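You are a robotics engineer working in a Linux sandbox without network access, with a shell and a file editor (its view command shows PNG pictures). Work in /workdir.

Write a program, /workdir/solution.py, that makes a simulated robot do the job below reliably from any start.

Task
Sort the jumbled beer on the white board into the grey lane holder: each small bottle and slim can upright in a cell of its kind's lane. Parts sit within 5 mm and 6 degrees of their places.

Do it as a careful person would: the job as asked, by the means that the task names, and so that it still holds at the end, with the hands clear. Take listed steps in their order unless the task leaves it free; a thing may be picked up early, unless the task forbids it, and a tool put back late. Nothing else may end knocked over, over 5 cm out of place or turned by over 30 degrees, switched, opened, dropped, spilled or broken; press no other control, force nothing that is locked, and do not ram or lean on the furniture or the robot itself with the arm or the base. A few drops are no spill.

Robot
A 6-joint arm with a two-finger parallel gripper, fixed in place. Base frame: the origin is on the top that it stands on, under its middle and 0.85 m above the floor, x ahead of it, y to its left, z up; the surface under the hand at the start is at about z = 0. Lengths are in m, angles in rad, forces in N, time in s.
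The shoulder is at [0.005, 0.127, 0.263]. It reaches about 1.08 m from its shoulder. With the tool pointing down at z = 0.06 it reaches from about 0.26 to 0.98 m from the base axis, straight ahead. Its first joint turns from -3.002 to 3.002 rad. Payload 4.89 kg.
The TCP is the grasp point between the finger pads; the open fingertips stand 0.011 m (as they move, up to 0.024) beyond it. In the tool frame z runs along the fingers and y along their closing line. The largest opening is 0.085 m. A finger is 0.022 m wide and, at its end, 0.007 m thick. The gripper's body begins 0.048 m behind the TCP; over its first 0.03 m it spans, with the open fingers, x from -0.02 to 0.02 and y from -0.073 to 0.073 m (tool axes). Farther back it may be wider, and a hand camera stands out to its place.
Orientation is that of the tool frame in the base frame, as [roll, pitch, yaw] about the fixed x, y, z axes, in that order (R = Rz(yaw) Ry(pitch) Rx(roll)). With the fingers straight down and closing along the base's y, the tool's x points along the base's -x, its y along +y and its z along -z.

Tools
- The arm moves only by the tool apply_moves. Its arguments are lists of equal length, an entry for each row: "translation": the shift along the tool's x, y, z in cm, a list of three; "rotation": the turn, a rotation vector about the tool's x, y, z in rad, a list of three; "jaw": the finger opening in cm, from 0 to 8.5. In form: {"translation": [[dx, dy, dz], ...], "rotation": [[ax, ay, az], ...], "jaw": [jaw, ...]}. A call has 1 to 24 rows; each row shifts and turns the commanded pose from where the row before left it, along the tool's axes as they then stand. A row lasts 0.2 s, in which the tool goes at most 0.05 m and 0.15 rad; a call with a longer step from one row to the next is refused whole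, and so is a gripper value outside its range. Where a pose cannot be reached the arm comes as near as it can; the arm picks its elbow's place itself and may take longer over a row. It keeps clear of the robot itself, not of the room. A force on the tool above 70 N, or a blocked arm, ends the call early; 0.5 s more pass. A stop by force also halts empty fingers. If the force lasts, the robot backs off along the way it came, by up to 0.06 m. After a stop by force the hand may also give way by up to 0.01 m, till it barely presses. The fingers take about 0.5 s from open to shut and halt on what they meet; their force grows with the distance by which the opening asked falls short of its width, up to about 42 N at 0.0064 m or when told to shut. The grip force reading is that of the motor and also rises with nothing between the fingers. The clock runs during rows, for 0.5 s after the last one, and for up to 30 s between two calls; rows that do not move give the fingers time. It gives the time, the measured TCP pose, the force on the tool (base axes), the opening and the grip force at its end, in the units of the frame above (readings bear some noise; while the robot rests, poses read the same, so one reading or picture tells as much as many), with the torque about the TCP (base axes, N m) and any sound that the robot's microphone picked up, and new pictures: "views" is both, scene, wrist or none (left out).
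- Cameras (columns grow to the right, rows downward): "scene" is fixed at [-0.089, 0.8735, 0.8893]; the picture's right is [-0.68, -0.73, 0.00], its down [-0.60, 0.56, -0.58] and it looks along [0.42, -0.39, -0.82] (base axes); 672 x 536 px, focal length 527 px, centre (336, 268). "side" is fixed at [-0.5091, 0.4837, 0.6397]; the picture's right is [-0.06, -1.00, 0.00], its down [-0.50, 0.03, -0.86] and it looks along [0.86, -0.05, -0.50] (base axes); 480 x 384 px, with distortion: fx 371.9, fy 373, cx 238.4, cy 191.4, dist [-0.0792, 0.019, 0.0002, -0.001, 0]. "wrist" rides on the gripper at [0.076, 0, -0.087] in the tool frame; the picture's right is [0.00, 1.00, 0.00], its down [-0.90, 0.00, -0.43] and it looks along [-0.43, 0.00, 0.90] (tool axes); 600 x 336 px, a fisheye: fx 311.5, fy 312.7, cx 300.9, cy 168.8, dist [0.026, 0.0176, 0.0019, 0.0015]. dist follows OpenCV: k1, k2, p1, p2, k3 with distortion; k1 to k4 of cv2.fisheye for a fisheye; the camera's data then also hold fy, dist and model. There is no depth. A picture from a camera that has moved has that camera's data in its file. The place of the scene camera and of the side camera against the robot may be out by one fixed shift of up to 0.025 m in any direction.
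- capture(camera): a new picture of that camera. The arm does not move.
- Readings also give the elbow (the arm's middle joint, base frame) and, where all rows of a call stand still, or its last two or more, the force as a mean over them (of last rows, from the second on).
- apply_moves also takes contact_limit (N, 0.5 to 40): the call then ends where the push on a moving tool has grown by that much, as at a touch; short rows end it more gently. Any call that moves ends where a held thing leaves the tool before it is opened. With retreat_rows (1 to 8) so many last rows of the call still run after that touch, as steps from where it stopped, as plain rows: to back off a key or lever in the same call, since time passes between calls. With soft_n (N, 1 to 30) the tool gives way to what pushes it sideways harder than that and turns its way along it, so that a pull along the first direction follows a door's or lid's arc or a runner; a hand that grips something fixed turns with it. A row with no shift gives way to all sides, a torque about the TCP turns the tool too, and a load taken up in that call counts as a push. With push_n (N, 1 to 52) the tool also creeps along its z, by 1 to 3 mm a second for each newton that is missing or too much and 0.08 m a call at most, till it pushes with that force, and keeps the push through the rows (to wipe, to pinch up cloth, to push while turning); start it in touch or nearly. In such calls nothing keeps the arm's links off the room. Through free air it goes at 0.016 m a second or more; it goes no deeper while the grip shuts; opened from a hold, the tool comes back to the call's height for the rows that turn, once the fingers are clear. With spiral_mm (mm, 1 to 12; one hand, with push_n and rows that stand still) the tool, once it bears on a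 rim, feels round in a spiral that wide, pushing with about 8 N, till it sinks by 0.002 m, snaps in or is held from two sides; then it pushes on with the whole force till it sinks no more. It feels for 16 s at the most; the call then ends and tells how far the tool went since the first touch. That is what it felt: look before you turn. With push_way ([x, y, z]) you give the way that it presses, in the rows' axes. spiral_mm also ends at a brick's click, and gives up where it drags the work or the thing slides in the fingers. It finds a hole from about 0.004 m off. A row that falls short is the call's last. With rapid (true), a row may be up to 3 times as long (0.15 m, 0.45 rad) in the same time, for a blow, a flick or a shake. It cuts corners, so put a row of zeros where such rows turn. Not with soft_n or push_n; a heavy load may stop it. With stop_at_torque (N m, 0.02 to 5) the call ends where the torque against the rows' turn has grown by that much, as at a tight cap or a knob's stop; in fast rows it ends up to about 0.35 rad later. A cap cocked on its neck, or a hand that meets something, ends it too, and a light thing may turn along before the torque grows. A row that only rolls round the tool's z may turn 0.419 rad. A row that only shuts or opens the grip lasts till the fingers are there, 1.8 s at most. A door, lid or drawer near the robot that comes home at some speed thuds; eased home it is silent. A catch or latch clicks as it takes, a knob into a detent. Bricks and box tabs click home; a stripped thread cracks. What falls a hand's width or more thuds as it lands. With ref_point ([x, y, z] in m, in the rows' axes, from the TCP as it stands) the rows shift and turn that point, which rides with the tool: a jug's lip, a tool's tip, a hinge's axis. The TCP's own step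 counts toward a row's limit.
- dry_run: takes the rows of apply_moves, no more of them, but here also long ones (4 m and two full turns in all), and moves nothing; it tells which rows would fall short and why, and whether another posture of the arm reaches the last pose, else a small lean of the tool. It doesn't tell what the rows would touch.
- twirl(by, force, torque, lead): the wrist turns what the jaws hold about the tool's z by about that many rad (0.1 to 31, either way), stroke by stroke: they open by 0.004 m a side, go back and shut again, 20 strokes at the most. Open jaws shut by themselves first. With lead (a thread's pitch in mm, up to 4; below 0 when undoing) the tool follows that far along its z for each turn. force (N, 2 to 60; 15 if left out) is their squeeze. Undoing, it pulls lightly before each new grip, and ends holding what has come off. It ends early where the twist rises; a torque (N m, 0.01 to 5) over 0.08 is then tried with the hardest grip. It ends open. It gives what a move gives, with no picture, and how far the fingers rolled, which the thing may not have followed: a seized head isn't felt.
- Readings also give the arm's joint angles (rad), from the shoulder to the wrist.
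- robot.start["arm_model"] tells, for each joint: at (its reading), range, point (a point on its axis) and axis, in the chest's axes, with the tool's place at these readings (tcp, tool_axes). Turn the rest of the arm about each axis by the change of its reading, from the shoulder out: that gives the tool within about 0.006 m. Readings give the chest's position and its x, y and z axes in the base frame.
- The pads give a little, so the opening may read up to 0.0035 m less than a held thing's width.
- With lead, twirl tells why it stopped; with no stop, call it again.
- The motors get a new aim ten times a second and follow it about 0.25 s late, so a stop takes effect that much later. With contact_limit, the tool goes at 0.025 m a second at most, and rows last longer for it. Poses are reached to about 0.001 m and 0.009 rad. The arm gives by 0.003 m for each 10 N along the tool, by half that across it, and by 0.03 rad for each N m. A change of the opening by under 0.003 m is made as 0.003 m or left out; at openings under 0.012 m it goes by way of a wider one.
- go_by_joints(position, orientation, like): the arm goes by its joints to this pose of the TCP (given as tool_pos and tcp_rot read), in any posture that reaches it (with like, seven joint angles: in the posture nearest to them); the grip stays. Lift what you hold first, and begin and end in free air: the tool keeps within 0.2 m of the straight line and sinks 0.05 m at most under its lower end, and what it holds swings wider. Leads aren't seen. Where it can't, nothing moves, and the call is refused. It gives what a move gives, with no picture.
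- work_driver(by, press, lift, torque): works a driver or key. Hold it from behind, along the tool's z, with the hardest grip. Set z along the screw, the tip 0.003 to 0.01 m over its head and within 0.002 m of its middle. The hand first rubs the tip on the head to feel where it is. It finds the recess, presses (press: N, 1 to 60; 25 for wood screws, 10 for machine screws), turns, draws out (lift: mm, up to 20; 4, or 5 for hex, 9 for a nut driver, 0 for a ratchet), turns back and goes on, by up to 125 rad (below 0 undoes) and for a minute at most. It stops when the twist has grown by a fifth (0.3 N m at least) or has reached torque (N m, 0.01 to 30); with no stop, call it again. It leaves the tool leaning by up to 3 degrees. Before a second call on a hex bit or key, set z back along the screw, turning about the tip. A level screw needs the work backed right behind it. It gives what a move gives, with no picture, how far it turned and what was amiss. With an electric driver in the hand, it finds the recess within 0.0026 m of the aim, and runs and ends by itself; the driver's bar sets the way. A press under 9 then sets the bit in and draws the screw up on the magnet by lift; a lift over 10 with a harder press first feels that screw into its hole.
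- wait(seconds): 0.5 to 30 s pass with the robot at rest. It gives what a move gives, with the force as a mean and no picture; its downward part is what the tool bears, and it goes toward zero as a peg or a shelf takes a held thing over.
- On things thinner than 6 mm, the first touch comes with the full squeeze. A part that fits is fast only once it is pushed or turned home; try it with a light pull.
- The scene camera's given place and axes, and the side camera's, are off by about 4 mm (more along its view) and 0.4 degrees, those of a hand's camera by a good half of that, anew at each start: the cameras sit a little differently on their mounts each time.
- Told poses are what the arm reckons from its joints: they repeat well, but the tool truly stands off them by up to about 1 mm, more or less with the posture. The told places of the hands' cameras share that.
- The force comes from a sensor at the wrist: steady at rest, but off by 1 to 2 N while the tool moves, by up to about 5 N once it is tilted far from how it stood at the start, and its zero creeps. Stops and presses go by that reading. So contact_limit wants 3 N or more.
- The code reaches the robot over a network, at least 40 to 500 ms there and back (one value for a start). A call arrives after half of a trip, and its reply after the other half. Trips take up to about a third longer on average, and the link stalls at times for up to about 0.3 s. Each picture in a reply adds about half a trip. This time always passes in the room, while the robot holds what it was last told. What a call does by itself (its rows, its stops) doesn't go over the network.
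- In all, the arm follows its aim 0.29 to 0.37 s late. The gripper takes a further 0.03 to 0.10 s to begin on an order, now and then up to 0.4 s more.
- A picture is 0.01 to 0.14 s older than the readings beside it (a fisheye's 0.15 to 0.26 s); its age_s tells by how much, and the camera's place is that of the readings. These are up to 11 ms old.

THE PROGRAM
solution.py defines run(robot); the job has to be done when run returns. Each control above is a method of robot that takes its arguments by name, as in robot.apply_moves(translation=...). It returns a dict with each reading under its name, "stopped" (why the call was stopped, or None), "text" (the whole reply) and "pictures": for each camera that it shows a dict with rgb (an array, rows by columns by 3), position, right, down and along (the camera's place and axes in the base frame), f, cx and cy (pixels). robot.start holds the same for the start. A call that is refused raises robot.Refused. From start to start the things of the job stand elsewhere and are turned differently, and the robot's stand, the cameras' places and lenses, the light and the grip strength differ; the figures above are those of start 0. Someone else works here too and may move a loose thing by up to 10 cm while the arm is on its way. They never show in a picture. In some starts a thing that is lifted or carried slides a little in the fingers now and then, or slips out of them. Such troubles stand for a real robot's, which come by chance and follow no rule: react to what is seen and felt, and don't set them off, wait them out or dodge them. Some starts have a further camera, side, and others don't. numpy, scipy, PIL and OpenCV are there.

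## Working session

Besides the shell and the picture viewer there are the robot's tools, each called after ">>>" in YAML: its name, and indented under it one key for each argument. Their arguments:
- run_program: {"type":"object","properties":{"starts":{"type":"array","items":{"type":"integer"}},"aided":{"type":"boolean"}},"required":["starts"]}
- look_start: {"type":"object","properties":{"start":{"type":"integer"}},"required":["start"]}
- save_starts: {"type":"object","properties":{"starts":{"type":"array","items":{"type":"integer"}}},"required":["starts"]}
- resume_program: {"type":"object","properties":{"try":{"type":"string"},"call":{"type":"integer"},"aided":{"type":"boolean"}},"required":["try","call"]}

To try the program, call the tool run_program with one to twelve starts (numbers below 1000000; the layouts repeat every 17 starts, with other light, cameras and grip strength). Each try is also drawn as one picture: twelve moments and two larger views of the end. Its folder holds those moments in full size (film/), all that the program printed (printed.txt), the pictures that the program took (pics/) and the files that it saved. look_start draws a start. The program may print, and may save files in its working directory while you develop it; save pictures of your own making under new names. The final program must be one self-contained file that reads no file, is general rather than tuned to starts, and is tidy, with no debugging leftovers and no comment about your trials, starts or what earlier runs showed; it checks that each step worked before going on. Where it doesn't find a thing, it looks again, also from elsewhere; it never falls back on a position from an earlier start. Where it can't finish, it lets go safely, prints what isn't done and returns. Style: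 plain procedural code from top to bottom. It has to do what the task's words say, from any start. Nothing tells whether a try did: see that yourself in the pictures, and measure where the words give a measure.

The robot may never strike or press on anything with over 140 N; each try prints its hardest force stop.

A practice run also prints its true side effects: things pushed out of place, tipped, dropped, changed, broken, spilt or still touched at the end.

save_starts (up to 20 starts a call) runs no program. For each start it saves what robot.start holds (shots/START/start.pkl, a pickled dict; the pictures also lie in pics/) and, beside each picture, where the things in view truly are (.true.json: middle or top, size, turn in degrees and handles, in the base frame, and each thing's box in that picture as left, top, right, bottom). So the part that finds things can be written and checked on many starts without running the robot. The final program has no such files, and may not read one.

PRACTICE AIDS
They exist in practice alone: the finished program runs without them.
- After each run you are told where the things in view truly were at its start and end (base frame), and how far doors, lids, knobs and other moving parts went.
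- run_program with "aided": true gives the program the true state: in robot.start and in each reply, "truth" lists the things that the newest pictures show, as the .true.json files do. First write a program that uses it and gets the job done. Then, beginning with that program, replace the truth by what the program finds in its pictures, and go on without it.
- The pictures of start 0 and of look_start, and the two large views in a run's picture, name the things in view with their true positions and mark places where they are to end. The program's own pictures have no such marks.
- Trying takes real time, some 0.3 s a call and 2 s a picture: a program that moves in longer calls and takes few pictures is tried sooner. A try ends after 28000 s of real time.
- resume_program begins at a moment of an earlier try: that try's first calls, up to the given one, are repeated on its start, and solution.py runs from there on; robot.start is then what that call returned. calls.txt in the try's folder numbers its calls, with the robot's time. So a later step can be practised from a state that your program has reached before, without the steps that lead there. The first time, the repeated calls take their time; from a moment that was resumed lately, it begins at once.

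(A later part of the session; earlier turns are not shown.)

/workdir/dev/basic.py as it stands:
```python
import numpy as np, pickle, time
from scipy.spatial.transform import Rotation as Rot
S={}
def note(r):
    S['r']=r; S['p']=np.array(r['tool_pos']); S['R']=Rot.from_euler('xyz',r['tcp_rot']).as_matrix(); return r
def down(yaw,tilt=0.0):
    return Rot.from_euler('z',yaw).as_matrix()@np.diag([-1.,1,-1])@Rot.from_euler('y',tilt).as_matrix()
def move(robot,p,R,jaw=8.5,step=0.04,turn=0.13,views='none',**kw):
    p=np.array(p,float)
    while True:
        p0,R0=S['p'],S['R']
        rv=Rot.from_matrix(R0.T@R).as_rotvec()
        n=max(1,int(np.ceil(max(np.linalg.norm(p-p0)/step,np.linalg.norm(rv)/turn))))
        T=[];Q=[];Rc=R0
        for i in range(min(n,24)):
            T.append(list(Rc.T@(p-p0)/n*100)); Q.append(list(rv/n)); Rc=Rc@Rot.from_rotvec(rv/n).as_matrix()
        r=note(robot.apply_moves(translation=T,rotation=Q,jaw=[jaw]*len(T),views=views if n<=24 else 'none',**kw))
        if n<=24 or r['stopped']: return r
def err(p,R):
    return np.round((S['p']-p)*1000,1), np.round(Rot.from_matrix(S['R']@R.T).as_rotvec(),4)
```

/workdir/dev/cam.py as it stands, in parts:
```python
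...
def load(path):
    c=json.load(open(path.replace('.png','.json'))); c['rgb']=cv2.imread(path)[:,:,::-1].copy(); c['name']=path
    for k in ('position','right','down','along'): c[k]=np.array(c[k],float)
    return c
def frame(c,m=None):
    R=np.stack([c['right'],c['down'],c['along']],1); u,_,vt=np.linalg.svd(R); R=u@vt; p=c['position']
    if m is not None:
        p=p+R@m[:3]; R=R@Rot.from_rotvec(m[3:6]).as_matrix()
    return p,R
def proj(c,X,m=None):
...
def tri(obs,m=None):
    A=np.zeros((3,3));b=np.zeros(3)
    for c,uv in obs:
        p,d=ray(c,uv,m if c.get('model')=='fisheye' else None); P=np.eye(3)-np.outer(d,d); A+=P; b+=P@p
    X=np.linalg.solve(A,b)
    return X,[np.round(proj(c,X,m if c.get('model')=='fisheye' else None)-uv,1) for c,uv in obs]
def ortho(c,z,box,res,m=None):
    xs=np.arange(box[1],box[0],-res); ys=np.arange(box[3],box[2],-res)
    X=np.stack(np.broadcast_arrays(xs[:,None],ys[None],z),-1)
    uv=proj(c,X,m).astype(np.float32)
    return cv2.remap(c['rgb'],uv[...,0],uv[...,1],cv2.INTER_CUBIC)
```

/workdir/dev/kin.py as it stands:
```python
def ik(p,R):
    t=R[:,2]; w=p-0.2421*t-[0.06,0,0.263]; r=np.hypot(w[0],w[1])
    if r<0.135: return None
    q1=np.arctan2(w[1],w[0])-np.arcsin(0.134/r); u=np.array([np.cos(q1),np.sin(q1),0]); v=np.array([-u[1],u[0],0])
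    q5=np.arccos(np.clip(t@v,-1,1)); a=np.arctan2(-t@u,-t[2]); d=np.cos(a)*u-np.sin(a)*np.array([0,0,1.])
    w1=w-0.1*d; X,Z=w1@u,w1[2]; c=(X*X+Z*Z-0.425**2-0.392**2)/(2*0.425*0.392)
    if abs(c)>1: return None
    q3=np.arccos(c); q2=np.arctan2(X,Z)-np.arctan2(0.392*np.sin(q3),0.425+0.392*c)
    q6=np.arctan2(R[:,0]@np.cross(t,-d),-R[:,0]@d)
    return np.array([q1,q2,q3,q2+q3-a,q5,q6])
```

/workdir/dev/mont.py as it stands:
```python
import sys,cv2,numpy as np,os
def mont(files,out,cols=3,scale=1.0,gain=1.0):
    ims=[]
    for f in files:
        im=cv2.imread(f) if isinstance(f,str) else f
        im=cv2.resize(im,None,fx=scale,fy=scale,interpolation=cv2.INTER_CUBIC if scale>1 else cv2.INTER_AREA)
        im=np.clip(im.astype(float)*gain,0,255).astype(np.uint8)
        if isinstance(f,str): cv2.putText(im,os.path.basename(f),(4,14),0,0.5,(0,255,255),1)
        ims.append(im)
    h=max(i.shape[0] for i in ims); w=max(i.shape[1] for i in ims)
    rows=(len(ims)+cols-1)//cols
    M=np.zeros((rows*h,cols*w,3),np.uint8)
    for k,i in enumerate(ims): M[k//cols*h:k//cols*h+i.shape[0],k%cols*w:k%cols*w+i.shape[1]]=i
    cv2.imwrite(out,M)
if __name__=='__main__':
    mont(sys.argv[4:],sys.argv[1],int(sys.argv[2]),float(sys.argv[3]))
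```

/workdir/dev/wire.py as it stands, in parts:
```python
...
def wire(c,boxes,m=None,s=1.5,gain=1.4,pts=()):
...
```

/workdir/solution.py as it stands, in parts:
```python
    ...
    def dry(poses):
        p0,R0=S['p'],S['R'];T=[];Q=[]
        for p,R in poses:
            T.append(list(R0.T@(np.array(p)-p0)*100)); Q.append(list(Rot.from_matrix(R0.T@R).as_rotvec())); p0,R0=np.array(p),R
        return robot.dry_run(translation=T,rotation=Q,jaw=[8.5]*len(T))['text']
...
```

>>> run_program:
  starts: [14]
  aided: true

```text
start 14: the program ran to its end; ended at 103 s after 501 calls; force stops 0; side effects: none; picture: runs/006_start14/film.png
truly, at the start (base frame, m): small pilsner bottle middle [0.436, 0.207, 0.097], turned -150.0 degrees; small pilsner bottle middle [0.346, 0.127, 0.097], turned -103.0 degrees; small pilsner bottle middle [0.439, 0.82, 0.097], turned -56.0 degrees; small pilsner bottle middle [0.354, 0.741, 0.097], turned -9.0 degrees; slim wheat can middle [0.442, 0.735, 0.076], turned -150.0 degrees; slim wheat can middle [0.259, 0.21, 0.076], turned -103.0 degrees; slim wheat can middle [0.424, 0.472, 0.035], turned 174.0 degrees; slim wheat can middle [0.174, 0.175, 0.035], turned -172.0 degrees; slim wheat can middle [0.302, 0.82, 0.035], turned 93.0 degrees; slim wheat can middle [0.436, 0.125, 0.076], turned 85.0 degrees; slim lager can middle [0.349, 0.212, 0.076], turned -150.0 degrees; slim lager can middle [0.256, 0.126, 0.076], turned -103.0 degrees; slim lager can middle [0.262, 0.738, 0.076], turned -56.0 degrees; slim lager can middle [0.436, 0.627, 0.035], turned 6.0 degrees; slim lager can middle [0.436, 0.32, 0.035], turned -9.0 degrees; slim lager can middle [0.172, 0.777, 0.035], turned 173.0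 degrees
truly, at the end (base frame, m): small pilsner bottle middle [0.436, 0.207, 0.097], turned -150.0 degrees; small pilsner bottle middle [0.346, 0.127, 0.097], turned -103.0 degrees; small pilsner bottle middle [0.439, 0.82, 0.097], turned -56.0 degrees; small pilsner bottle middle [0.354, 0.741, 0.097], turned -9.0 degrees; slim wheat can middle [0.442, 0.735, 0.076], turned -150.0 degrees; slim wheat can middle [0.259, 0.21, 0.076], turned -103.0 degrees; slim wheat can middle [0.424, 0.472, 0.035], turned 174.0 degrees; slim wheat can middle [0.174, 0.175, 0.035], turned -172.0 degrees; slim wheat can middle [0.302, 0.82, 0.035], turned 93.0 degrees; slim wheat can middle [0.436, 0.125, 0.076], turned 85.0 degrees; slim lager can middle [0.349, 0.212, 0.076], turned -150.0 degrees; slim lager can middle [0.256, 0.126, 0.076], turned -103.0 degrees; slim lager can middle [0.262, 0.738, 0.076], turned -56.0 degrees; slim lager can middle [0.436, 0.627, 0.035], turned 6.0 degrees; slim lager can middle [0.436, 0.32, 0.035], turned -9.0 degrees; slim lager can middle [0.172, 0.777, 0.035], turned 173.0 degrees
[0.75, 0.302, 0.0, 1.651, 1.95, 1.571, 0.75] [0.75024142 0.30217497 1.65223998 1.95113396 1.56991789 0.74964494]
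```

```bash
cd /workdir; cat runs/006*/printed.txt; cat > /tmp/t.py <<'EOF'
import numpy as np,pickle,re,glob
exec(open('/workdir/dev/kin.py').read())
np.set_printoptions(precision=2,suppress=True,linewidth=200)
D=pickle.load(open(glob.glob('/workdir/runs/006*/dry.pkl')[0],'rb'))
import collections
print(collections.Counter(re.sub(r'[\d.]+','',t.split('(row')[1].split(';')[0]) if '(row' in t else t for _,t in D))
ok=[];bad=[]
for poses,t in D:
    m=re.search(r'short: row (\d+)',t); k=int(m.group(1))-1 if m else 24
    for p,R in poses[:k]:
        q=ik(p,R)
        if q is not None: ok.append(np.r_[q,p])
    if m and k>0 and "body" in t:
        q=ik(*poses[k])
        if q is not None: bad.append(np.r_[q,poses[k][0]])
ok=np.array(ok);bad=np.array(bad); print(len(ok),len(bad))
pickle.dump((ok,bad),open('/tmp/okbad.pkl','wb'))
import cv2
def plot(i,j):
    im=np.full((450,450,3),255,np.uint8); A=np.vstack([ok,bad]); lo=A.min(0);hi=A.max(0)
    for X,c in((ok,(0,180,0)),(bad,(0,0,255))):
        for x in X: cv2.circle(im,(int((x[i]-lo[i])/(hi[i]-lo[i])*440+5),int(445-(x[j]-lo[j])/(hi[j]-lo[j])*440)),1 if c[1] else 2,c,-1)
    cv2.putText(im,f'x:q{i+1} {lo[i]:.2f}..{hi[i]:.2f} y:q{j+1} {lo[j]:.2f}..{hi[j]:.2f}',(5,15),0,0.5,(0,0,0))
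    return im
cv2.imwrite('/tmp/a.png',np.vstack([np.hstack([plot(0,1),plot(1,2),plot(0,2)]),np.hstack([plot(2,3),plot(3,4),plot(2,5)])]))
EOF
python3 /tmp/t.py
```

```text
[0.75, 0.302, 0.0, 1.651, 1.95, 1.571, 0.75] [0.75024142 0.30217497 1.65223998 1.95113396 1.56991789 0.74964494]
Counter({" : the arm would meet the robot's body": 391, 'every row is in reach': 99, ' : joint  at its end ( is at the shoulder)': 7, " : the arm can't take that pose from this posture": 3})
9234 390
```

View /tmp/a.png

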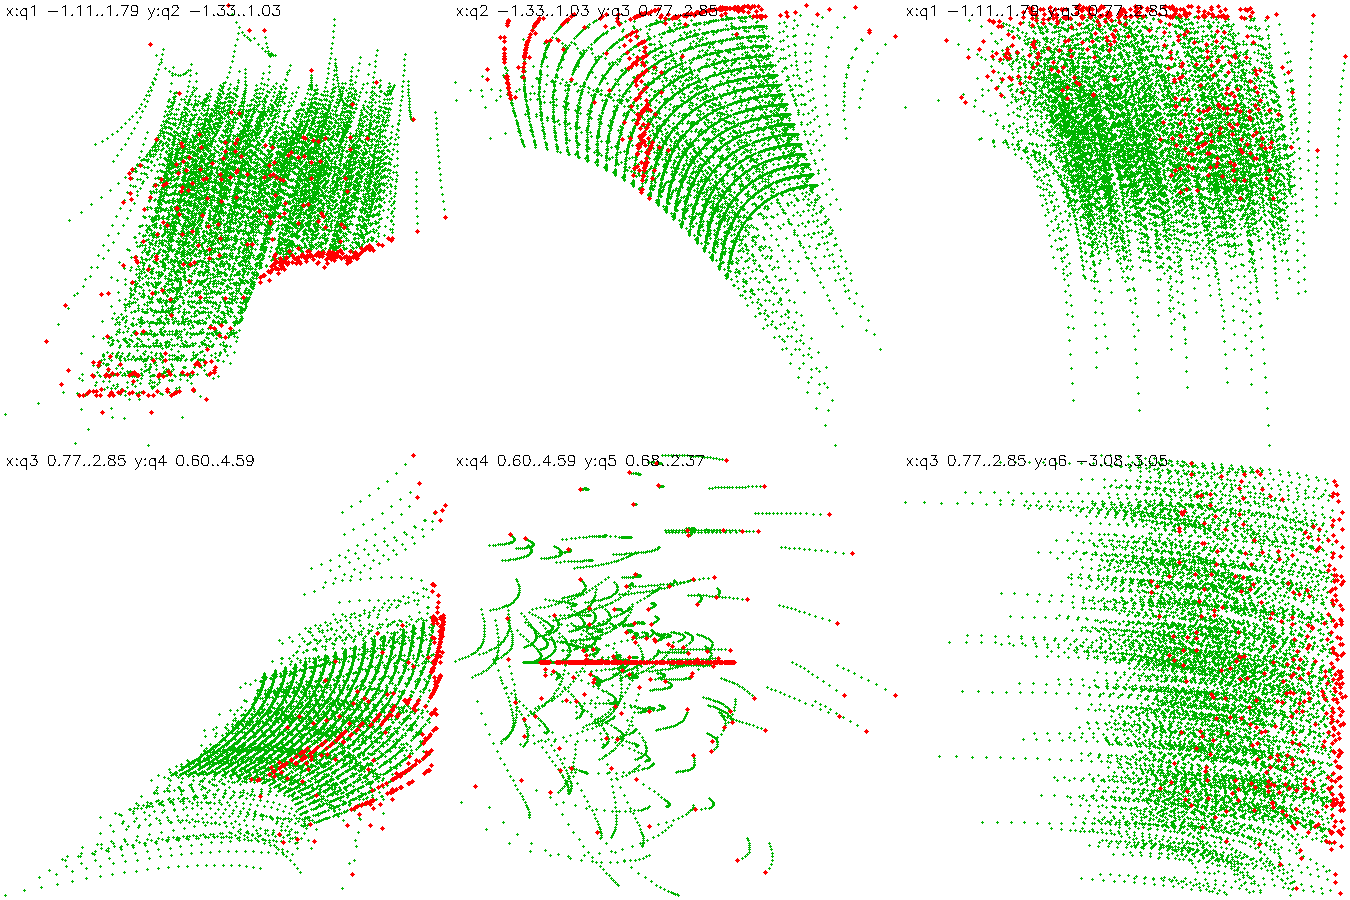

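```bash
cd /workdir; cat > /tmp/t.py <<'EOF'
import numpy as np,pickle
np.set_printoptions(precision=2,suppress=True,linewidth=200)
ok,bad=pickle.load(open('/tmp/okbad.pkl','rb'))
for a in np.arange(-0.2,1.8,0.1):
    o=ok[(ok[:,0]>a)&(ok[:,0]<=a+.1)]; b=bad[(bad[:,0]>a)&(bad[:,0]<=a+.1)&(bad[:,2]<2.7)]
    if len(o): print(round(a,1),'min ok q2 %.2f'%o[:,1].min(),'bad',np.sort(b[:,1])[::-1][:8])
lim=lambda q:np.interp(q[:,0],[0.15,0.3,0.42,0.55,0.8,1.2,1.8],[-1.2,-0.8,-0.45,-0.33,-0.27,-0.24,-0.1])
rest=bad[(bad[:,1]>lim(bad))]
print(len(rest)); r=np.hypot(rest[:,6]-0.06,rest[:,7])
x=np.c_[rest,r]; x=x[np.argsort(x[:,2])]; print(x[x[:,2]<2.76]); print(np.sort(ok[:,2])[-50:])
EOF
python3 /tmp/t.py
cat > /tmp/t2.py <<'EOF'
import sys; sys.path.insert(0,'/workdir/dev')
from wire import *; from mont import mont
np.set_printoptions(precision=4,suppress=True)
D='/workdir/runs/004_start14/pics/'
m=np.load('/workdir/dev/m14.npy')
T={'002':(0,0),'005':(600,0),'007':(1200,0),'009':(0,336),'012':(600,336),'015':(1200,336),'017':(0,672),'019':(600,672),'022':(1200,672),'025':(0,1008)}
def t(name,*o):
    print(name,*tri([(load(D+n+'_wrist.png'),np.array([u,v])-T[n]) for n,u,v in o],m))
t('tall1',('002',295,274),('005',786,254),('007',1584,324))
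t('tall2',('002',366,299),('005',851,258))
t('tall3',('005',934,278),('002',422,303))
t('plate corner',('002',181,122),('007',1457,141),('009',341,535),('012',937,598),('005',689,99))
t('plate corner2',('002',37,129),('007',1290,145),('009',198,600))
t('bigcan',('002',230,222),('005',747,203),('007',1507,246))
t('table corner',('022',1716,779),('025',437,1048))
t('beam',('017',497,942),('019',889,920))
t('beam',('017',503,958),('019',898,940))
t('barback',('017',506,779),('019',906,736),('022',1217,879))
EOF
python3 /tmp/t2.py
```

```text
-0.2 min ok q2 -1.33 bad [-1.06 -1.07 -1.16]
-0.1 min ok q2 -1.06 bad [-0.5  -0.84 -0.94 -0.95 -0.95 -0.96 -0.96 -1.03]
0.0 min ok q2 -1.18 bad [-0.94 -0.95 -1.05 -1.05 -1.05]
0.1 min ok q2 -1.07 bad [-0.35 -0.94 -1.03 -1.03]
0.2 min ok q2 -0.97 bad [-0.7  -0.82 -0.93 -0.94 -0.94 -0.95 -1.09]
0.3 min ok q2 -0.89 bad [1.03]
0.4 min ok q2 -0.83 bad []
0.5 min ok q2 -0.54 bad [-0.42 -0.42 -0.43]
0.6 min ok q2 -0.37 bad [-0.34 -0.35 -0.35 -0.36 -0.36 -0.37 -0.38 -0.38]
0.7 min ok q2 -0.34 bad [-0.31 -0.33 -0.33 -0.33 -0.34 -0.34 -0.35 -0.35]
0.8 min ok q2 -0.30 bad [-0.29 -0.29 -0.31 -0.31 -0.32 -0.32 -0.32 -0.32]
0.9 min ok q2 -0.29 bad [-0.3  -0.3  -0.3  -0.3  -0.31 -0.31 -0.31 -0.31]
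1.0 min ok q2 -0.30 bad [-0.29 -0.3  -0.3  -0.3  -0.3  -0.31 -0.31 -0.31]
1.1 min ok q2 -0.30 bad [-0.29 -0.29 -0.29 -0.3  -0.3  -0.3  -0.32 -0.32]
1.2 min ok q2 -0.27 bad [-0.26 -0.27 -0.28 -0.28 -0.28 -0.28 -0.29 -0.3 ]
1.3 min ok q2 -0.24 bad [-0.26 -0.26 -0.27 -0.29]
1.4 min ok q2 -0.19 bad [-0.22 -0.22 -0.23]
1.5 min ok q2 0.41 bad []
1.6 min ok q2 -0.14 bad [-0.19]
1.7 min ok q2 -0.07 bad [-0.11]
226
[[-0.71 -0.58  2.38  1.22  1.35 -0.07  0.26  0.07  0.28  0.21]
 [-0.04 -1.03  2.41  1.38  1.57 -1.53  0.19  0.13  0.32  0.18]
 [-0.74 -1.    2.41  0.78  1.09 -1.    0.21  0.19  0.32  0.25]
 [-0.47 -1.03  2.42  1.38  1.57 -1.9   0.23  0.06  0.31  0.18]
 [ 0.13 -1.03  2.42  1.39  1.57  1.85  0.16  0.15  0.31  0.18]
 [ 0.13 -1.03  2.42  1.39  1.57 -1.58  0.16  0.15  0.31  0.18]
 [-0.34 -1.04  2.43  1.4   1.57 -1.2   0.22  0.09  0.3   0.18]
 [-0.07 -0.5   2.44  1.33  1.36 -2.38  0.18  0.18  0.24  0.21]
 [-0.51 -1.04  2.45  1.41  1.57  0.99  0.23  0.06  0.3   0.18]
 [-0.04 -1.04  2.46  1.42  1.57  1.69  0.19  0.13  0.3   0.18]
 [ 0.04 -1.05  2.47  1.42  1.57 -0.8   0.18  0.14  0.29  0.18]
 [-0.35 -1.05  2.48  1.43  1.57 -1.38  0.22  0.08  0.29  0.18]
 [ 0.02 -1.05  2.48  1.43  1.57 -1.57  0.18  0.14  0.29  0.18]
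 [-0.47 -1.16  2.49  1.23  1.28 -1.31  0.21  0.15  0.28  0.21]
 [-0.41 -1.05  2.49  1.44  1.57 -1.17  0.22  0.08  0.28  0.18]
 [ 0.27 -0.7   2.5   1.42  1.54  0.76  0.13  0.17  0.24  0.18]
 [-0.29 -1.05  2.5   1.45  1.57  0.84  0.21  0.09  0.28  0.18]
 [ 0.   -1.05  2.51  1.45  1.57 -1.79  0.18  0.13  0.28  0.18]
 [-0.42 -0.96  2.51  1.55  1.57 -1.81  0.25  0.06  0.27  0.2 ]
 [-0.36 -1.05  2.51  1.38  1.43  0.37  0.22  0.12  0.27  0.2 ]
 [-0.57 -1.05  2.51  1.46  1.57 -1.86  0.23  0.05  0.28  0.18]
 [-0.1  -0.96  2.53  1.57  1.57  1.7   0.22  0.12  0.26  0.2 ]
 [-0.53 -0.96  2.53  1.57  1.57 -1.2   0.25  0.04  0.26  0.2 ]
 [-0.14 -1.16  2.54  1.42  1.52 -2.66  0.18  0.13  0.27  0.18]
 [-0.06 -0.96  2.55  1.59  1.57 -1.92  0.21  0.12  0.26  0.2 ]
 [-0.26 -0.99  2.55  1.2   1.12 -0.41  0.17  0.22  0.26  0.25]
 [-0.24 -0.96  2.57  1.61  1.57 -1.97  0.23  0.1   0.25  0.2 ]
 [-0.13 -1.06  2.58  1.51  1.57  0.12  0.2   0.12  0.25  0.18]
 [-0.48 -1.06  2.59  1.52  1.57 -0.26  0.23  0.06  0.25  0.18]
 [-0.43 -1.06  2.6   1.53  1.57 -0.05  0.22  0.07  0.24  0.18]
 [-0.44 -0.96  2.6   1.64  1.57 -2.13  0.25  0.06  0.24  0.2 ]
 [ 0.14 -0.35  2.6   1.46  1.07 -1.2   0.11  0.26  0.2   0.26]
 [-0.7  -0.93  2.6   1.56  1.16 -0.95  0.3   0.1   0.25  0.26]
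 [-0.24 -0.35  2.6   1.55  1.24  0.69  0.19  0.19  0.18  0.23]
 [-0.53 -0.96  2.6   1.65  1.57  0.2   0.25  0.04  0.24  0.2 ]
 [-0.23 -0.96  2.6   1.65  1.57  1.14  0.23  0.1   0.24  0.2 ]
 [-0.01 -1.06  2.6   1.54  1.57 -0.82  0.18  0.13  0.24  0.18]
 [-0.45 -0.96  2.6   1.65  1.57 -0.27  0.25  0.06  0.24  0.2 ]
 [-0.29 -0.95  2.61  1.65  1.57 -2.16  0.24  0.09  0.23  0.2 ]
 [-0.43 -0.52  2.62  1.7   1.42 -1.89  0.25  0.1   0.18  0.21]
 [-0.51 -1.06  2.62  1.55  1.57 -2.99  0.23  0.06  0.23  0.18]
 [-0.23 -1.06  2.62  1.55  1.57 -0.53  0.21  0.1   0.23  0.18]
 [-0.44 -0.95  2.62  1.67  1.57 -1.63  0.25  0.06  0.23  0.2 ]
 [-0.37 -0.95  2.62  1.67  1.57  0.31  0.24  0.07  0.23  0.2 ]
 [-0.02 -0.95  2.63  1.68  1.57 -0.99  0.21  0.13  0.23  0.2 ]
 [-0.09 -0.95  2.63  1.68  1.57 -0.41  0.22  0.12  0.22  0.2 ]
 [ 0.23 -0.95  2.63  1.68  1.57  1.1   0.17  0.16  0.22  0.2 ]
 [-0.44 -0.75  2.64  1.68  1.51 -0.06  0.24  0.08  0.19  0.2 ]
 [ 0.09 -0.95  2.64  1.69  1.57  0.2   0.19  0.15  0.22  0.2 ]
 [-0.62 -1.07  2.64  1.57  1.57 -2.47  0.24  0.04  0.23  0.18]
 [-0.17 -1.07  2.64  1.58  1.57 -2.58  0.2   0.11  0.22  0.18]
 [-0.26 -0.95  2.64  1.7   1.57 -0.53  0.23  0.09  0.22  0.2 ]
 [-0.4  -0.95  2.65  1.71  1.57 -0.38  0.24  0.07  0.22  0.2 ]
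 [ 0.24 -0.94  2.66  1.71  1.57 -1.59  0.17  0.16  0.21  0.2 ]
 [-0.27 -0.94  2.66  1.72  1.57 -1.47  0.23  0.09  0.21  0.2 ]
 [ 0.06 -0.94  2.67  1.73  1.57  0.52  0.2   0.14  0.21  0.2 ]
 [ 0.12 -0.94  2.67  1.73  1.57  1.9   0.19  0.15  0.21  0.2 ]
 [-0.59 -1.06  2.67  1.61  1.57  0.67  0.23  0.04  0.21  0.18]
 [-0.26 -0.94  2.67  1.73  1.57 -2.22  0.23  0.09  0.21  0.2 ]
 [-0.05 -0.84  2.68  1.79  1.6   0.    0.22  0.12  0.2   0.2 ]
 [-0.03 -0.94  2.68  1.74  1.57  1.08  0.21  0.13  0.21  0.2 ]
 [ 0.22 -0.82  2.68  1.86  1.57 -0.34  0.19  0.17  0.2   0.21]
 [-0.84 -0.78  2.68  1.61  1.42  0.4   0.25  0.04  0.18  0.2 ]
 [-0.4  -1.06  2.69  1.63  1.57  0.63  0.22  0.08  0.2   0.18]
 [ 0.36  1.03  2.7   4.59  1.44 -1.63  0.37  0.29  0.08  0.43]
 [ 0.26  0.18  2.71  2.27  1.48  0.17  0.13  0.18  0.05  0.2 ]
 [-0.43 -0.93  2.71  1.78  1.57 -2.12  0.25  0.06  0.19  0.2 ]
 [ 0.14 -0.9   2.71  1.82  1.72  1.72  0.2   0.12  0.2   0.18]
 [ 0.6   0.89  2.72  4.2   1.99 -1.93  0.34  0.23  0.05  0.36]
 [ 0.5   0.89  2.73  4.34  1.31  1.75  0.3   0.36  0.07  0.43]
 [-0.01 -0.64  2.74  2.05  1.4  -0.24  0.24  0.17  0.16  0.25]
 [-0.5  -0.9   2.74  1.84  1.57 -1.02  0.25  0.05  0.18  0.2 ]
 [-0.48 -0.52  2.74  1.97  1.28 -0.3   0.28  0.12  0.14  0.25]
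 [ 0.17 -0.9   2.75  1.85  1.57 -0.95  0.18  0.16  0.18  0.2 ]
 [-0.27 -1.05  2.75  1.7   1.57  0.7   0.21  0.1   0.18  0.18]
 [ 0.04 -0.09  2.75  2.02  1.16 -0.04  0.14  0.23  0.1   0.25]
 [-0.35 -0.9   2.76  1.86  1.57 -1.85  0.24  0.08  0.17  0.2 ]
 [-0.11 -0.2   2.76  1.89  0.92 -0.56  0.18  0.27  0.14  0.3 ]]
[2.78 2.78 2.78 2.78 2.78 2.78 2.78 2.78 2.78 2.78 2.78 2.78 2.78 2.78 2.78 2.78 2.78 2.78 2.78 2.78 2.78 2.78 2.78 2.78 2.78 2.78 2.78 2.78 2.78 2.78 2.78 2.79 2.79 2.79 2.79 2.79 2.79 2.79 2.79
 2.79 2.79 2.79 2.79 2.79 2.79 2.79 2.79 2.79 2.79 2.8 ]
tall1 [ 0.3431 -0.02    0.2745] [array([0.6, 9.9]), array([-4.2, 10.5]), array([  1.6, -20.1])]
tall2 [0.439  0.0216 0.2959] [array([  3.9, -12. ]), array([-5. , 13.2])]
tall3 [ 0.5418 -0.0522  0.2888] [array([-2.9,  9.4]), array([ 2.2, -8.3])]
plate corner [0.155  0.1061 0.0755] [array([-5.3,  0.6]), array([-1. ,  2.4]), array([ 9.5, -3.5]), array([ 2.1, -7.2]), array([-4.4,  2.8])]
plate corner2 [-0.123   0.1228  0.0932] [array([-0.2,  0.4]), array([ 0.2, -0.1]), array([-0.1, -0.4])]
bigcan [ 0.2307 -0.0625  0.1473] [array([3.2, 0. ]), array([-1.6, -0.7]), array([-1.8,  0.7])]
table corner [-0.1294  0.8072  0.0037] [array([-0.1,  0.4]), array([-0.2, -0.5])]
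beam [0.6584 0.8836 0.449 ] [array([ 0.1, -0.3]), array([-0.1,  0.3])]
beam [0.6351 0.8829 0.478 ] [array([-0.2,  0.6]), array([ 0.2, -0.7])]
barback [0.6275 0.8928 0.1356] [array([-2.9,  2.1]), array([-0.1,  1.3]), array([ 5.3, -0.7])]
```

```bash
cd /workdir; python3 dev/mont.py /tmp/b.png 4 0.8 $(for i in $(seq 1 16); do echo shots/$i/pics/000_wrist.png; done)
cat > /tmp/t.py <<'EOF'
import sys; sys.path.insert(0,'/workdir/dev')
from wire import *; from mont import mont
D='/workdir/runs/004_start14/pics/'
m=np.load('/workdir/dev/m14.npy')
boxes=[(0.135,0.505,0.085,0.862,0,0.009),(0.505,0.518,0.085,0.862,0,0.03),(0.22,0.63,0.892,0.924,0.134,0.158),(0.135,0.22,0.885,0.93,-0.1,0.8),(0.125,0.645,-0.5,0.89,-0.02,0),(-0.125,0.155,-0.125,0.125,0.075,0.1),(0.31,0.6,-0.2,0.04,0,0.29)]
mont([wire(load(D+n+'_wrist.png'),boxes,m,1.5,1.7) for n in ['002','005','007','012','022','025']],'/tmp/a.png',2)
EOF
python3 /tmp/t.py
```

```text
(no output)
```

View /tmp/a.png

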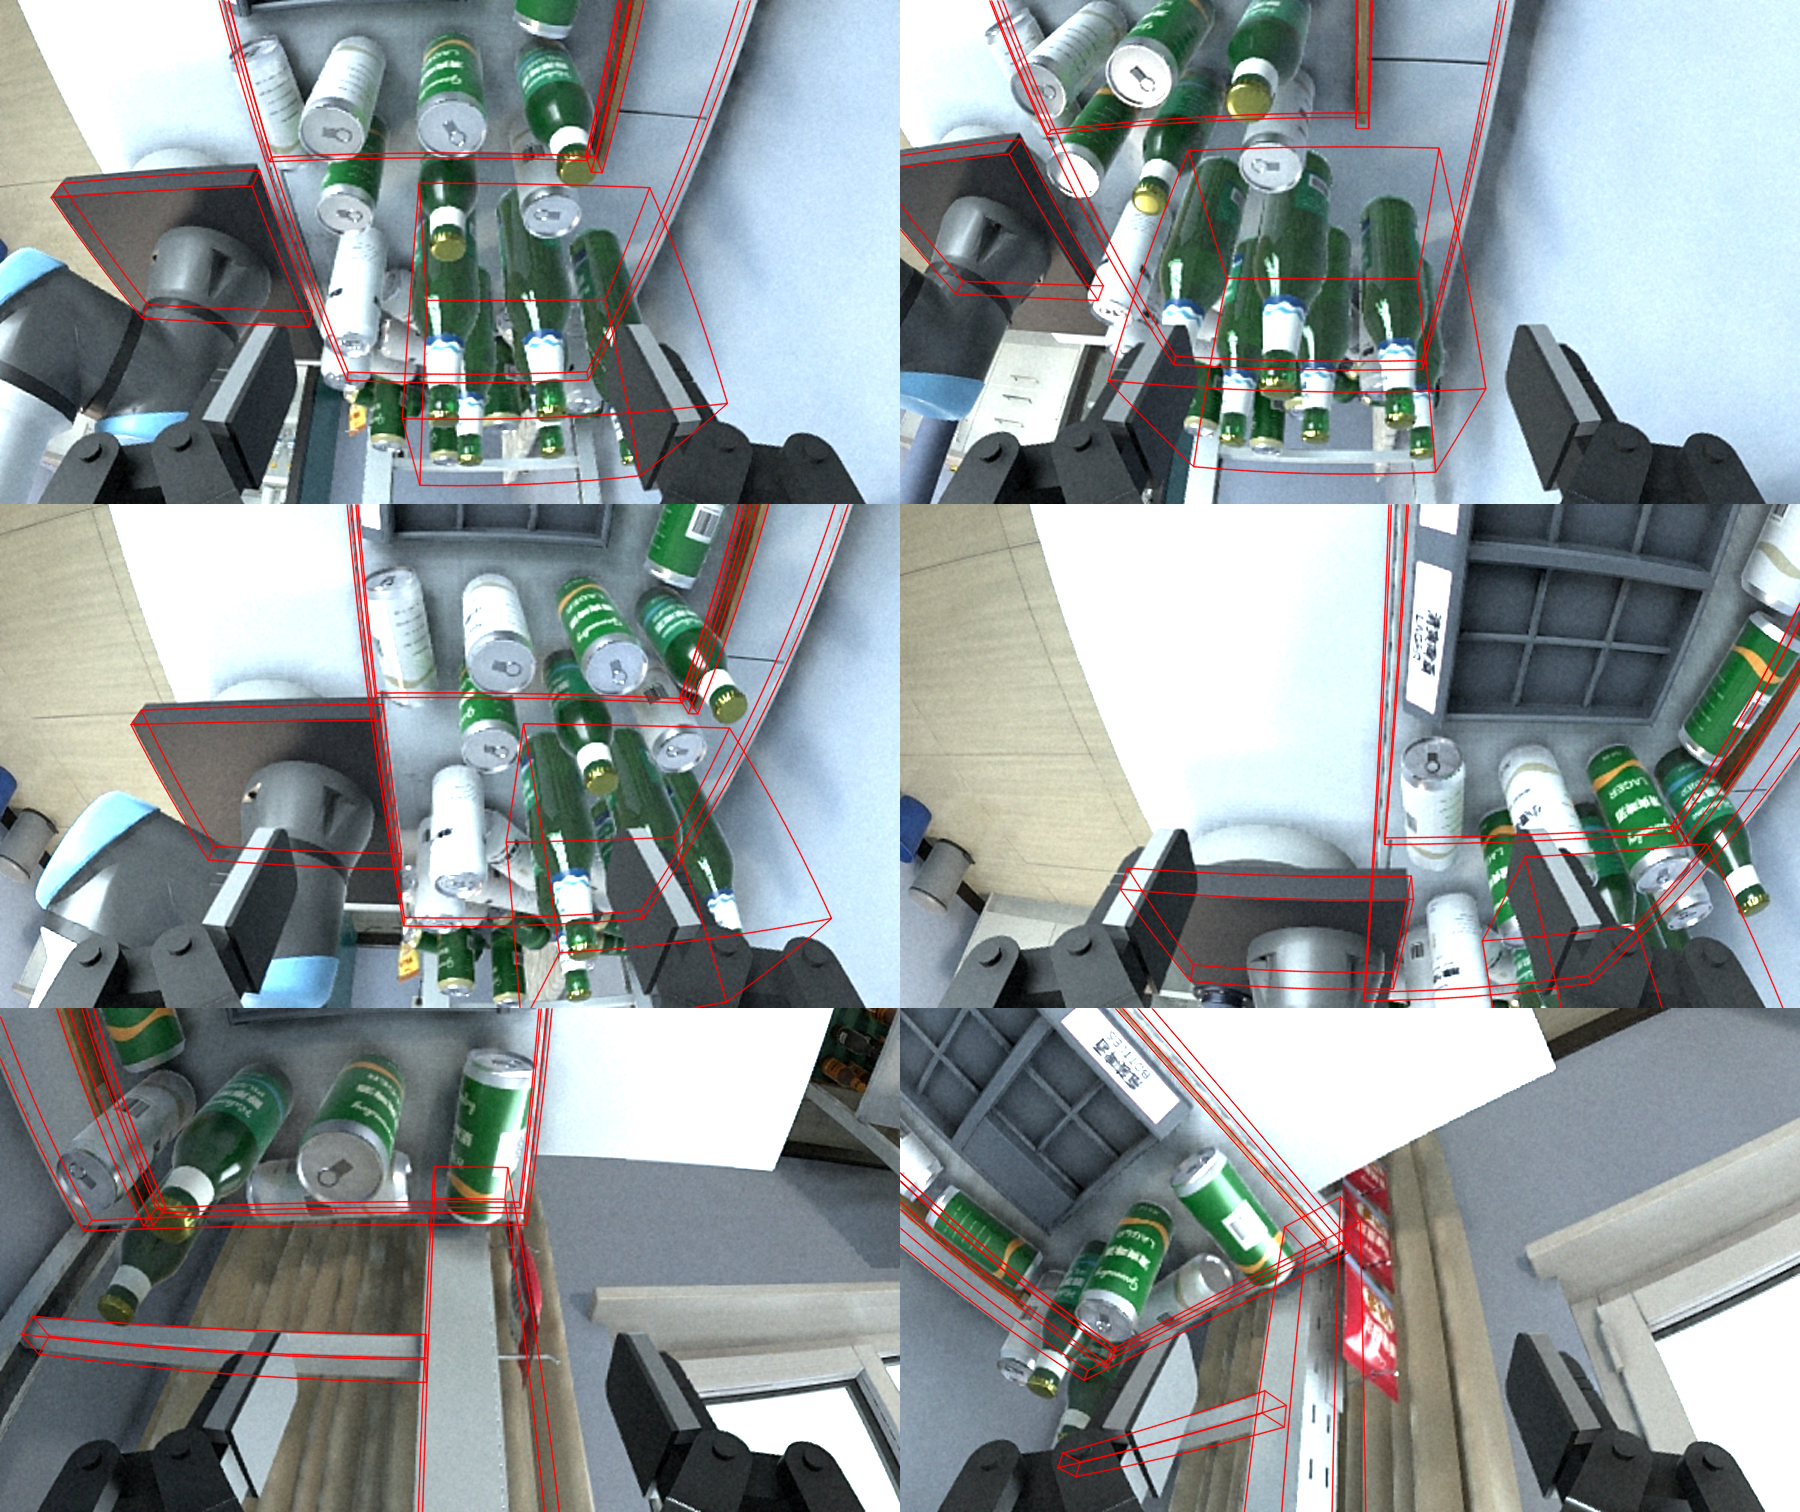

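View /tmp/b.png

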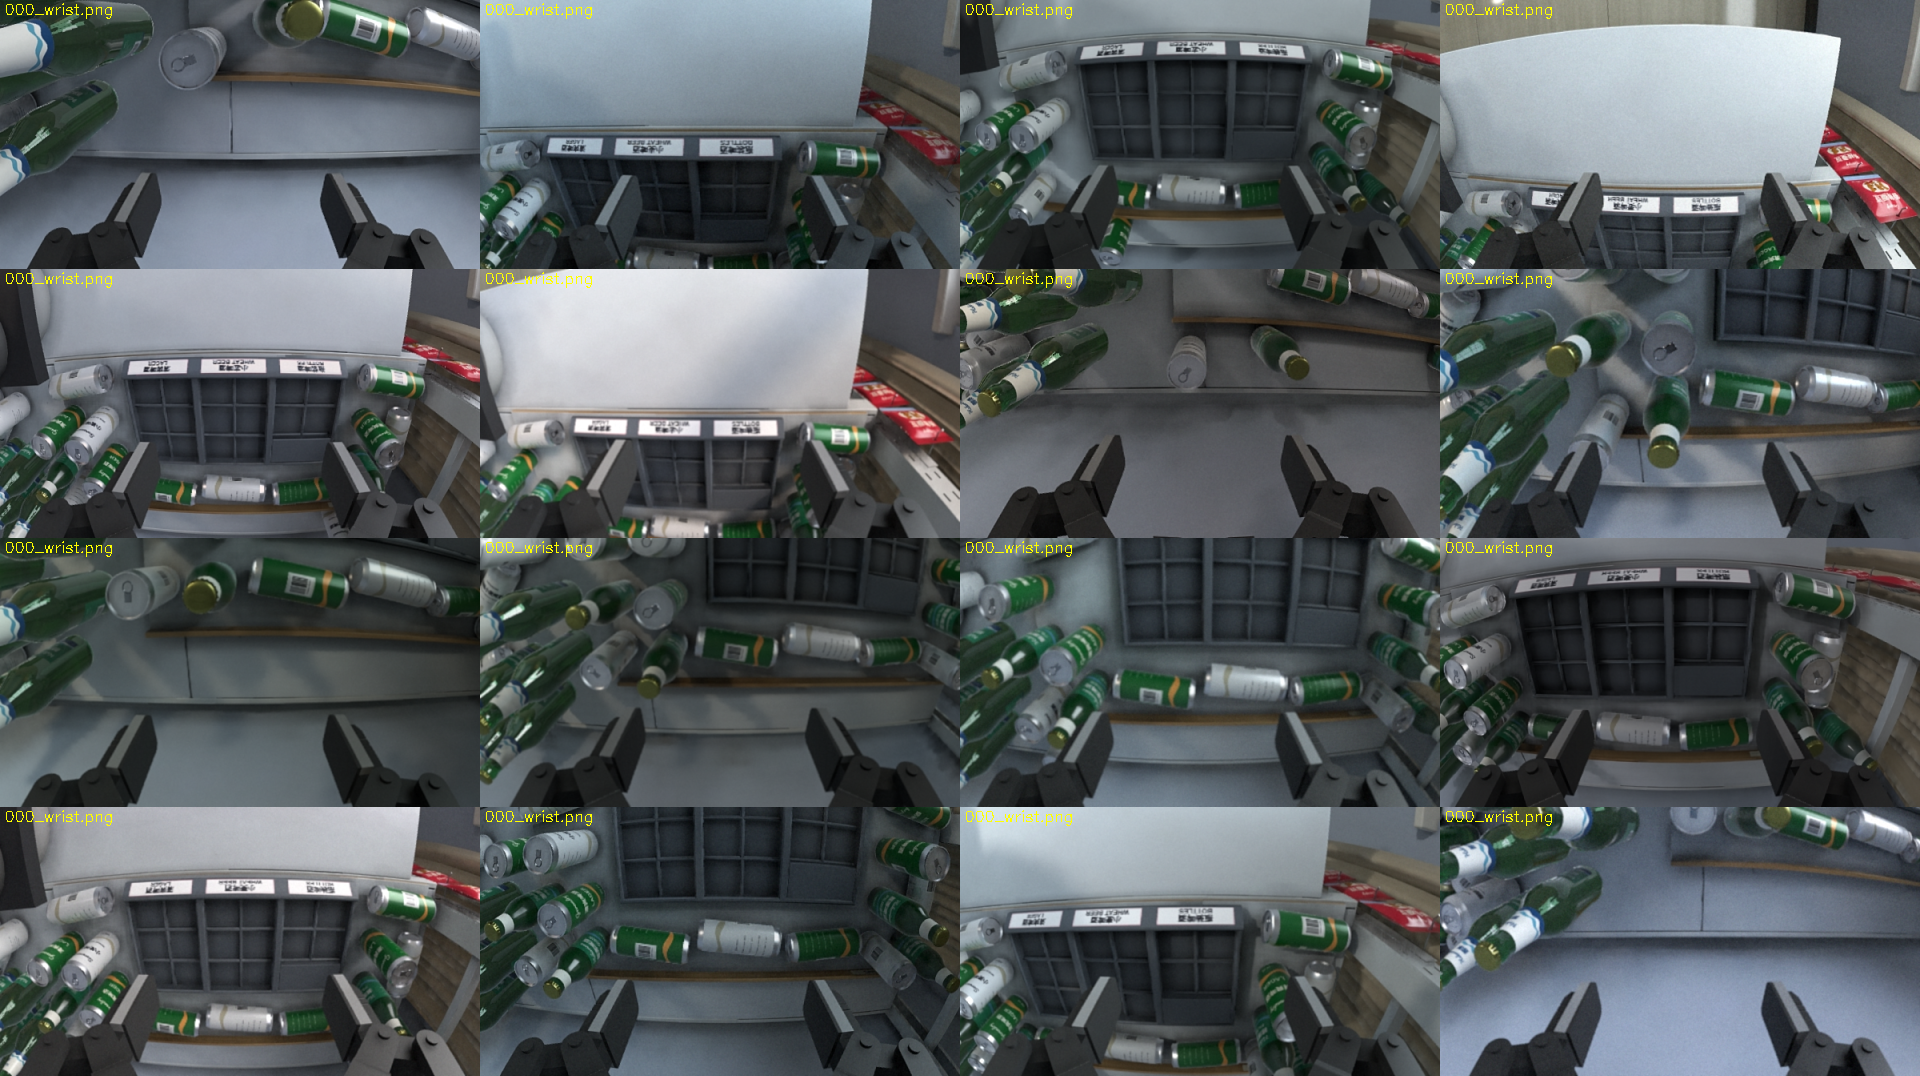

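```bash
cd /workdir; cat > /tmp/t.py <<'EOF'
import sys; sys.path.insert(0,'/workdir/dev')
from cam import *; from mont import mont
D='/workdir/runs/003_start14/pics/'; E='/workdir/runs/004_start14/pics/'
m=np.load('/workdir/dev/m14.npy')
def side(f,c0,a,L,m=m):
    c=load(f); p,R=frame(c,m); c0=np.array(c0); a=np.array(a,float); a/=np.linalg.norm(a)
    s=np.cross(a,p-c0); s/=np.linalg.norm(s); res=0.0004
    h=np.arange(L+0.02,-0.02,-res); t=np.arange(-0.04,0.04,res)
    X=c0+(h[:,None,None]-L/2)*a+t[None,:,None]*s
    uv=proj(c,X,m).astype(np.float32); im=cv2.remap(c['rgb'],uv[...,0],uv[...,1],cv2.INTER_CUBIC)[:,:,::-1]
    im=np.clip(im*1.8,0,255).astype(np.uint8).copy()
    for k in np.arange(0,L+.011,0.01): v=int((L+0.02-k)/res); cv2.line(im,(0,v),(12,v),(0,255,255)); cv2.putText(im,'%d'%round(k*100),(14,v+4),0,0.35,(0,255,255))
    for k in (-.0265,.0265): cv2.line(im,(int((k+.04)/res),0),(int((k+.04)/res),20),(0,0,255))
    return im
def top(f,c0):
    c=load(f); im=ortho(c,c0[2],(c0[0]-.035,c0[0]+.035,c0[1]-.035,c0[1]+.035),0.00035,m)[:,:,::-1]
    return np.clip(im*1.6,0,255).astype(np.uint8)
def ax(d): return [np.cos(np.radians(d)),np.sin(np.radians(d)),0]
A=[side(D+'011_wrist.png',[0.424,0.472,0.0355],ax(84),.134),side(D+'016_wrist.png',[0.424,0.472,0.0355],ax(84),.134),side(D+'009_wrist.png',[0.436,0.627,0.0355],ax(-84),.134),side(D+'011_wrist.png',[0.436,0.32,0.0355],ax(-99),.134),side(E+'041_wrist.png',[0.302,0.82,0.0355],ax(3),.134),
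side(E+'017_wrist.png',[0.436,0.207,0.0965],[0,0,1],.175),side(E+'015_wrist.png',[0.436,0.207,0.0965],[0,0,1],.175),side(E+'015_wrist.png',[0.354,0.741,0.0965],[0,0,1],.175),side(D+'026_wrist.png',[0.354,0.741,0.0965],[0,0,1],.175)]
mont(A,'/tmp/a.png',9)
B=[top(D+'004_wrist.png',[0.259,0.21,0.143]),top(D+'014_wrist.png',[0.349,0.212,0.143]),top(D+'014_wrist.png',[0.436,0.125,0.143]),top(D+'007_wrist.png',[0.262,0.738,0.143]),top(D+'009_wrist.png',[0.442,0.735,0.143]),top(D+'032_wrist.png',[0.262,0.738,0.143]),top(D+'009_wrist.png',[0.354,0.741,0.184]),top(D+'014_wrist.png',[0.436,0.207,0.184]),top(D+'049_wrist.png',[0.436,0.207,0.184])]
mont(B,'/tmp/b.png',9); mont([cv2.imread('/tmp/a.png'),cv2.imread('/tmp/b.png')],'/tmp/a.png',1)
im=cv2.imread('/tmp/a.png'); cv2.imwrite('/tmp/a.png',im[:745])
EOF
python3 /tmp/t.py
```

```text
(no output)
```

View /tmp/a.png

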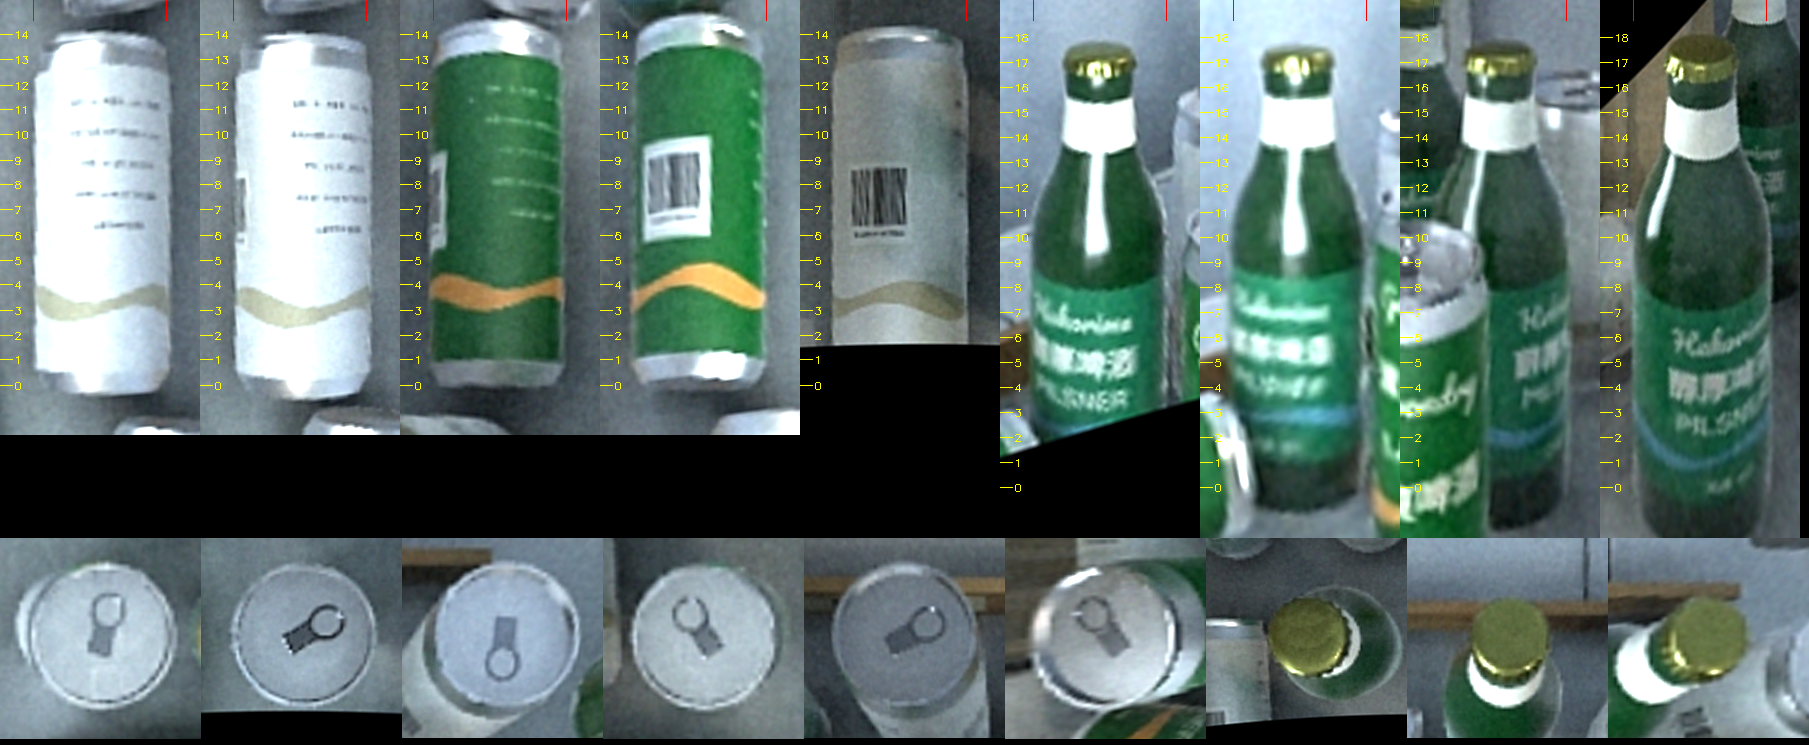

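```bash
cd /workdir; cat dev/basic.py > solution.py; cat >> solution.py <<'EOF'
def run(robot):
    note(robot.start)
    p=S['p']
    if p[0]<0.3:
        move(robot,[0.1,0.6,0.3],down(0)); move(robot,[0.3,0.55,0.3],down(0))
    else:
        move(robot,[p[0],p[1],0.37],down(0)); move(robot,[0.40,0.40,0.35],down(0))
    for x,y,z,h,t in [(.34,.40,.35,0,.35),(.34,.22,.37,0,.35),(.47,.19,.37,0,.2),(.47,.37,.33,0,.2),(.47,.56,.33,0,.2),(.47,.75,.33,0,.2),(.32,.76,.35,0,.35),(.32,.58,.35,0,.35),
                      (.30,.476,.2,0,.2),(.26,.52,.23,1.57,.2),(.24,.50,.23,3.0,.1)]:
        R=down(h,t); r=move(robot,[x,y,z],R)
        print(err(np.array([x,y,z]),R),r['stopped'])
        r=robot.capture(camera='wrist')
    pickle.dump(r['truth'],open('truth.pkl','wb'))
EOF
```

```text
(no output)
```

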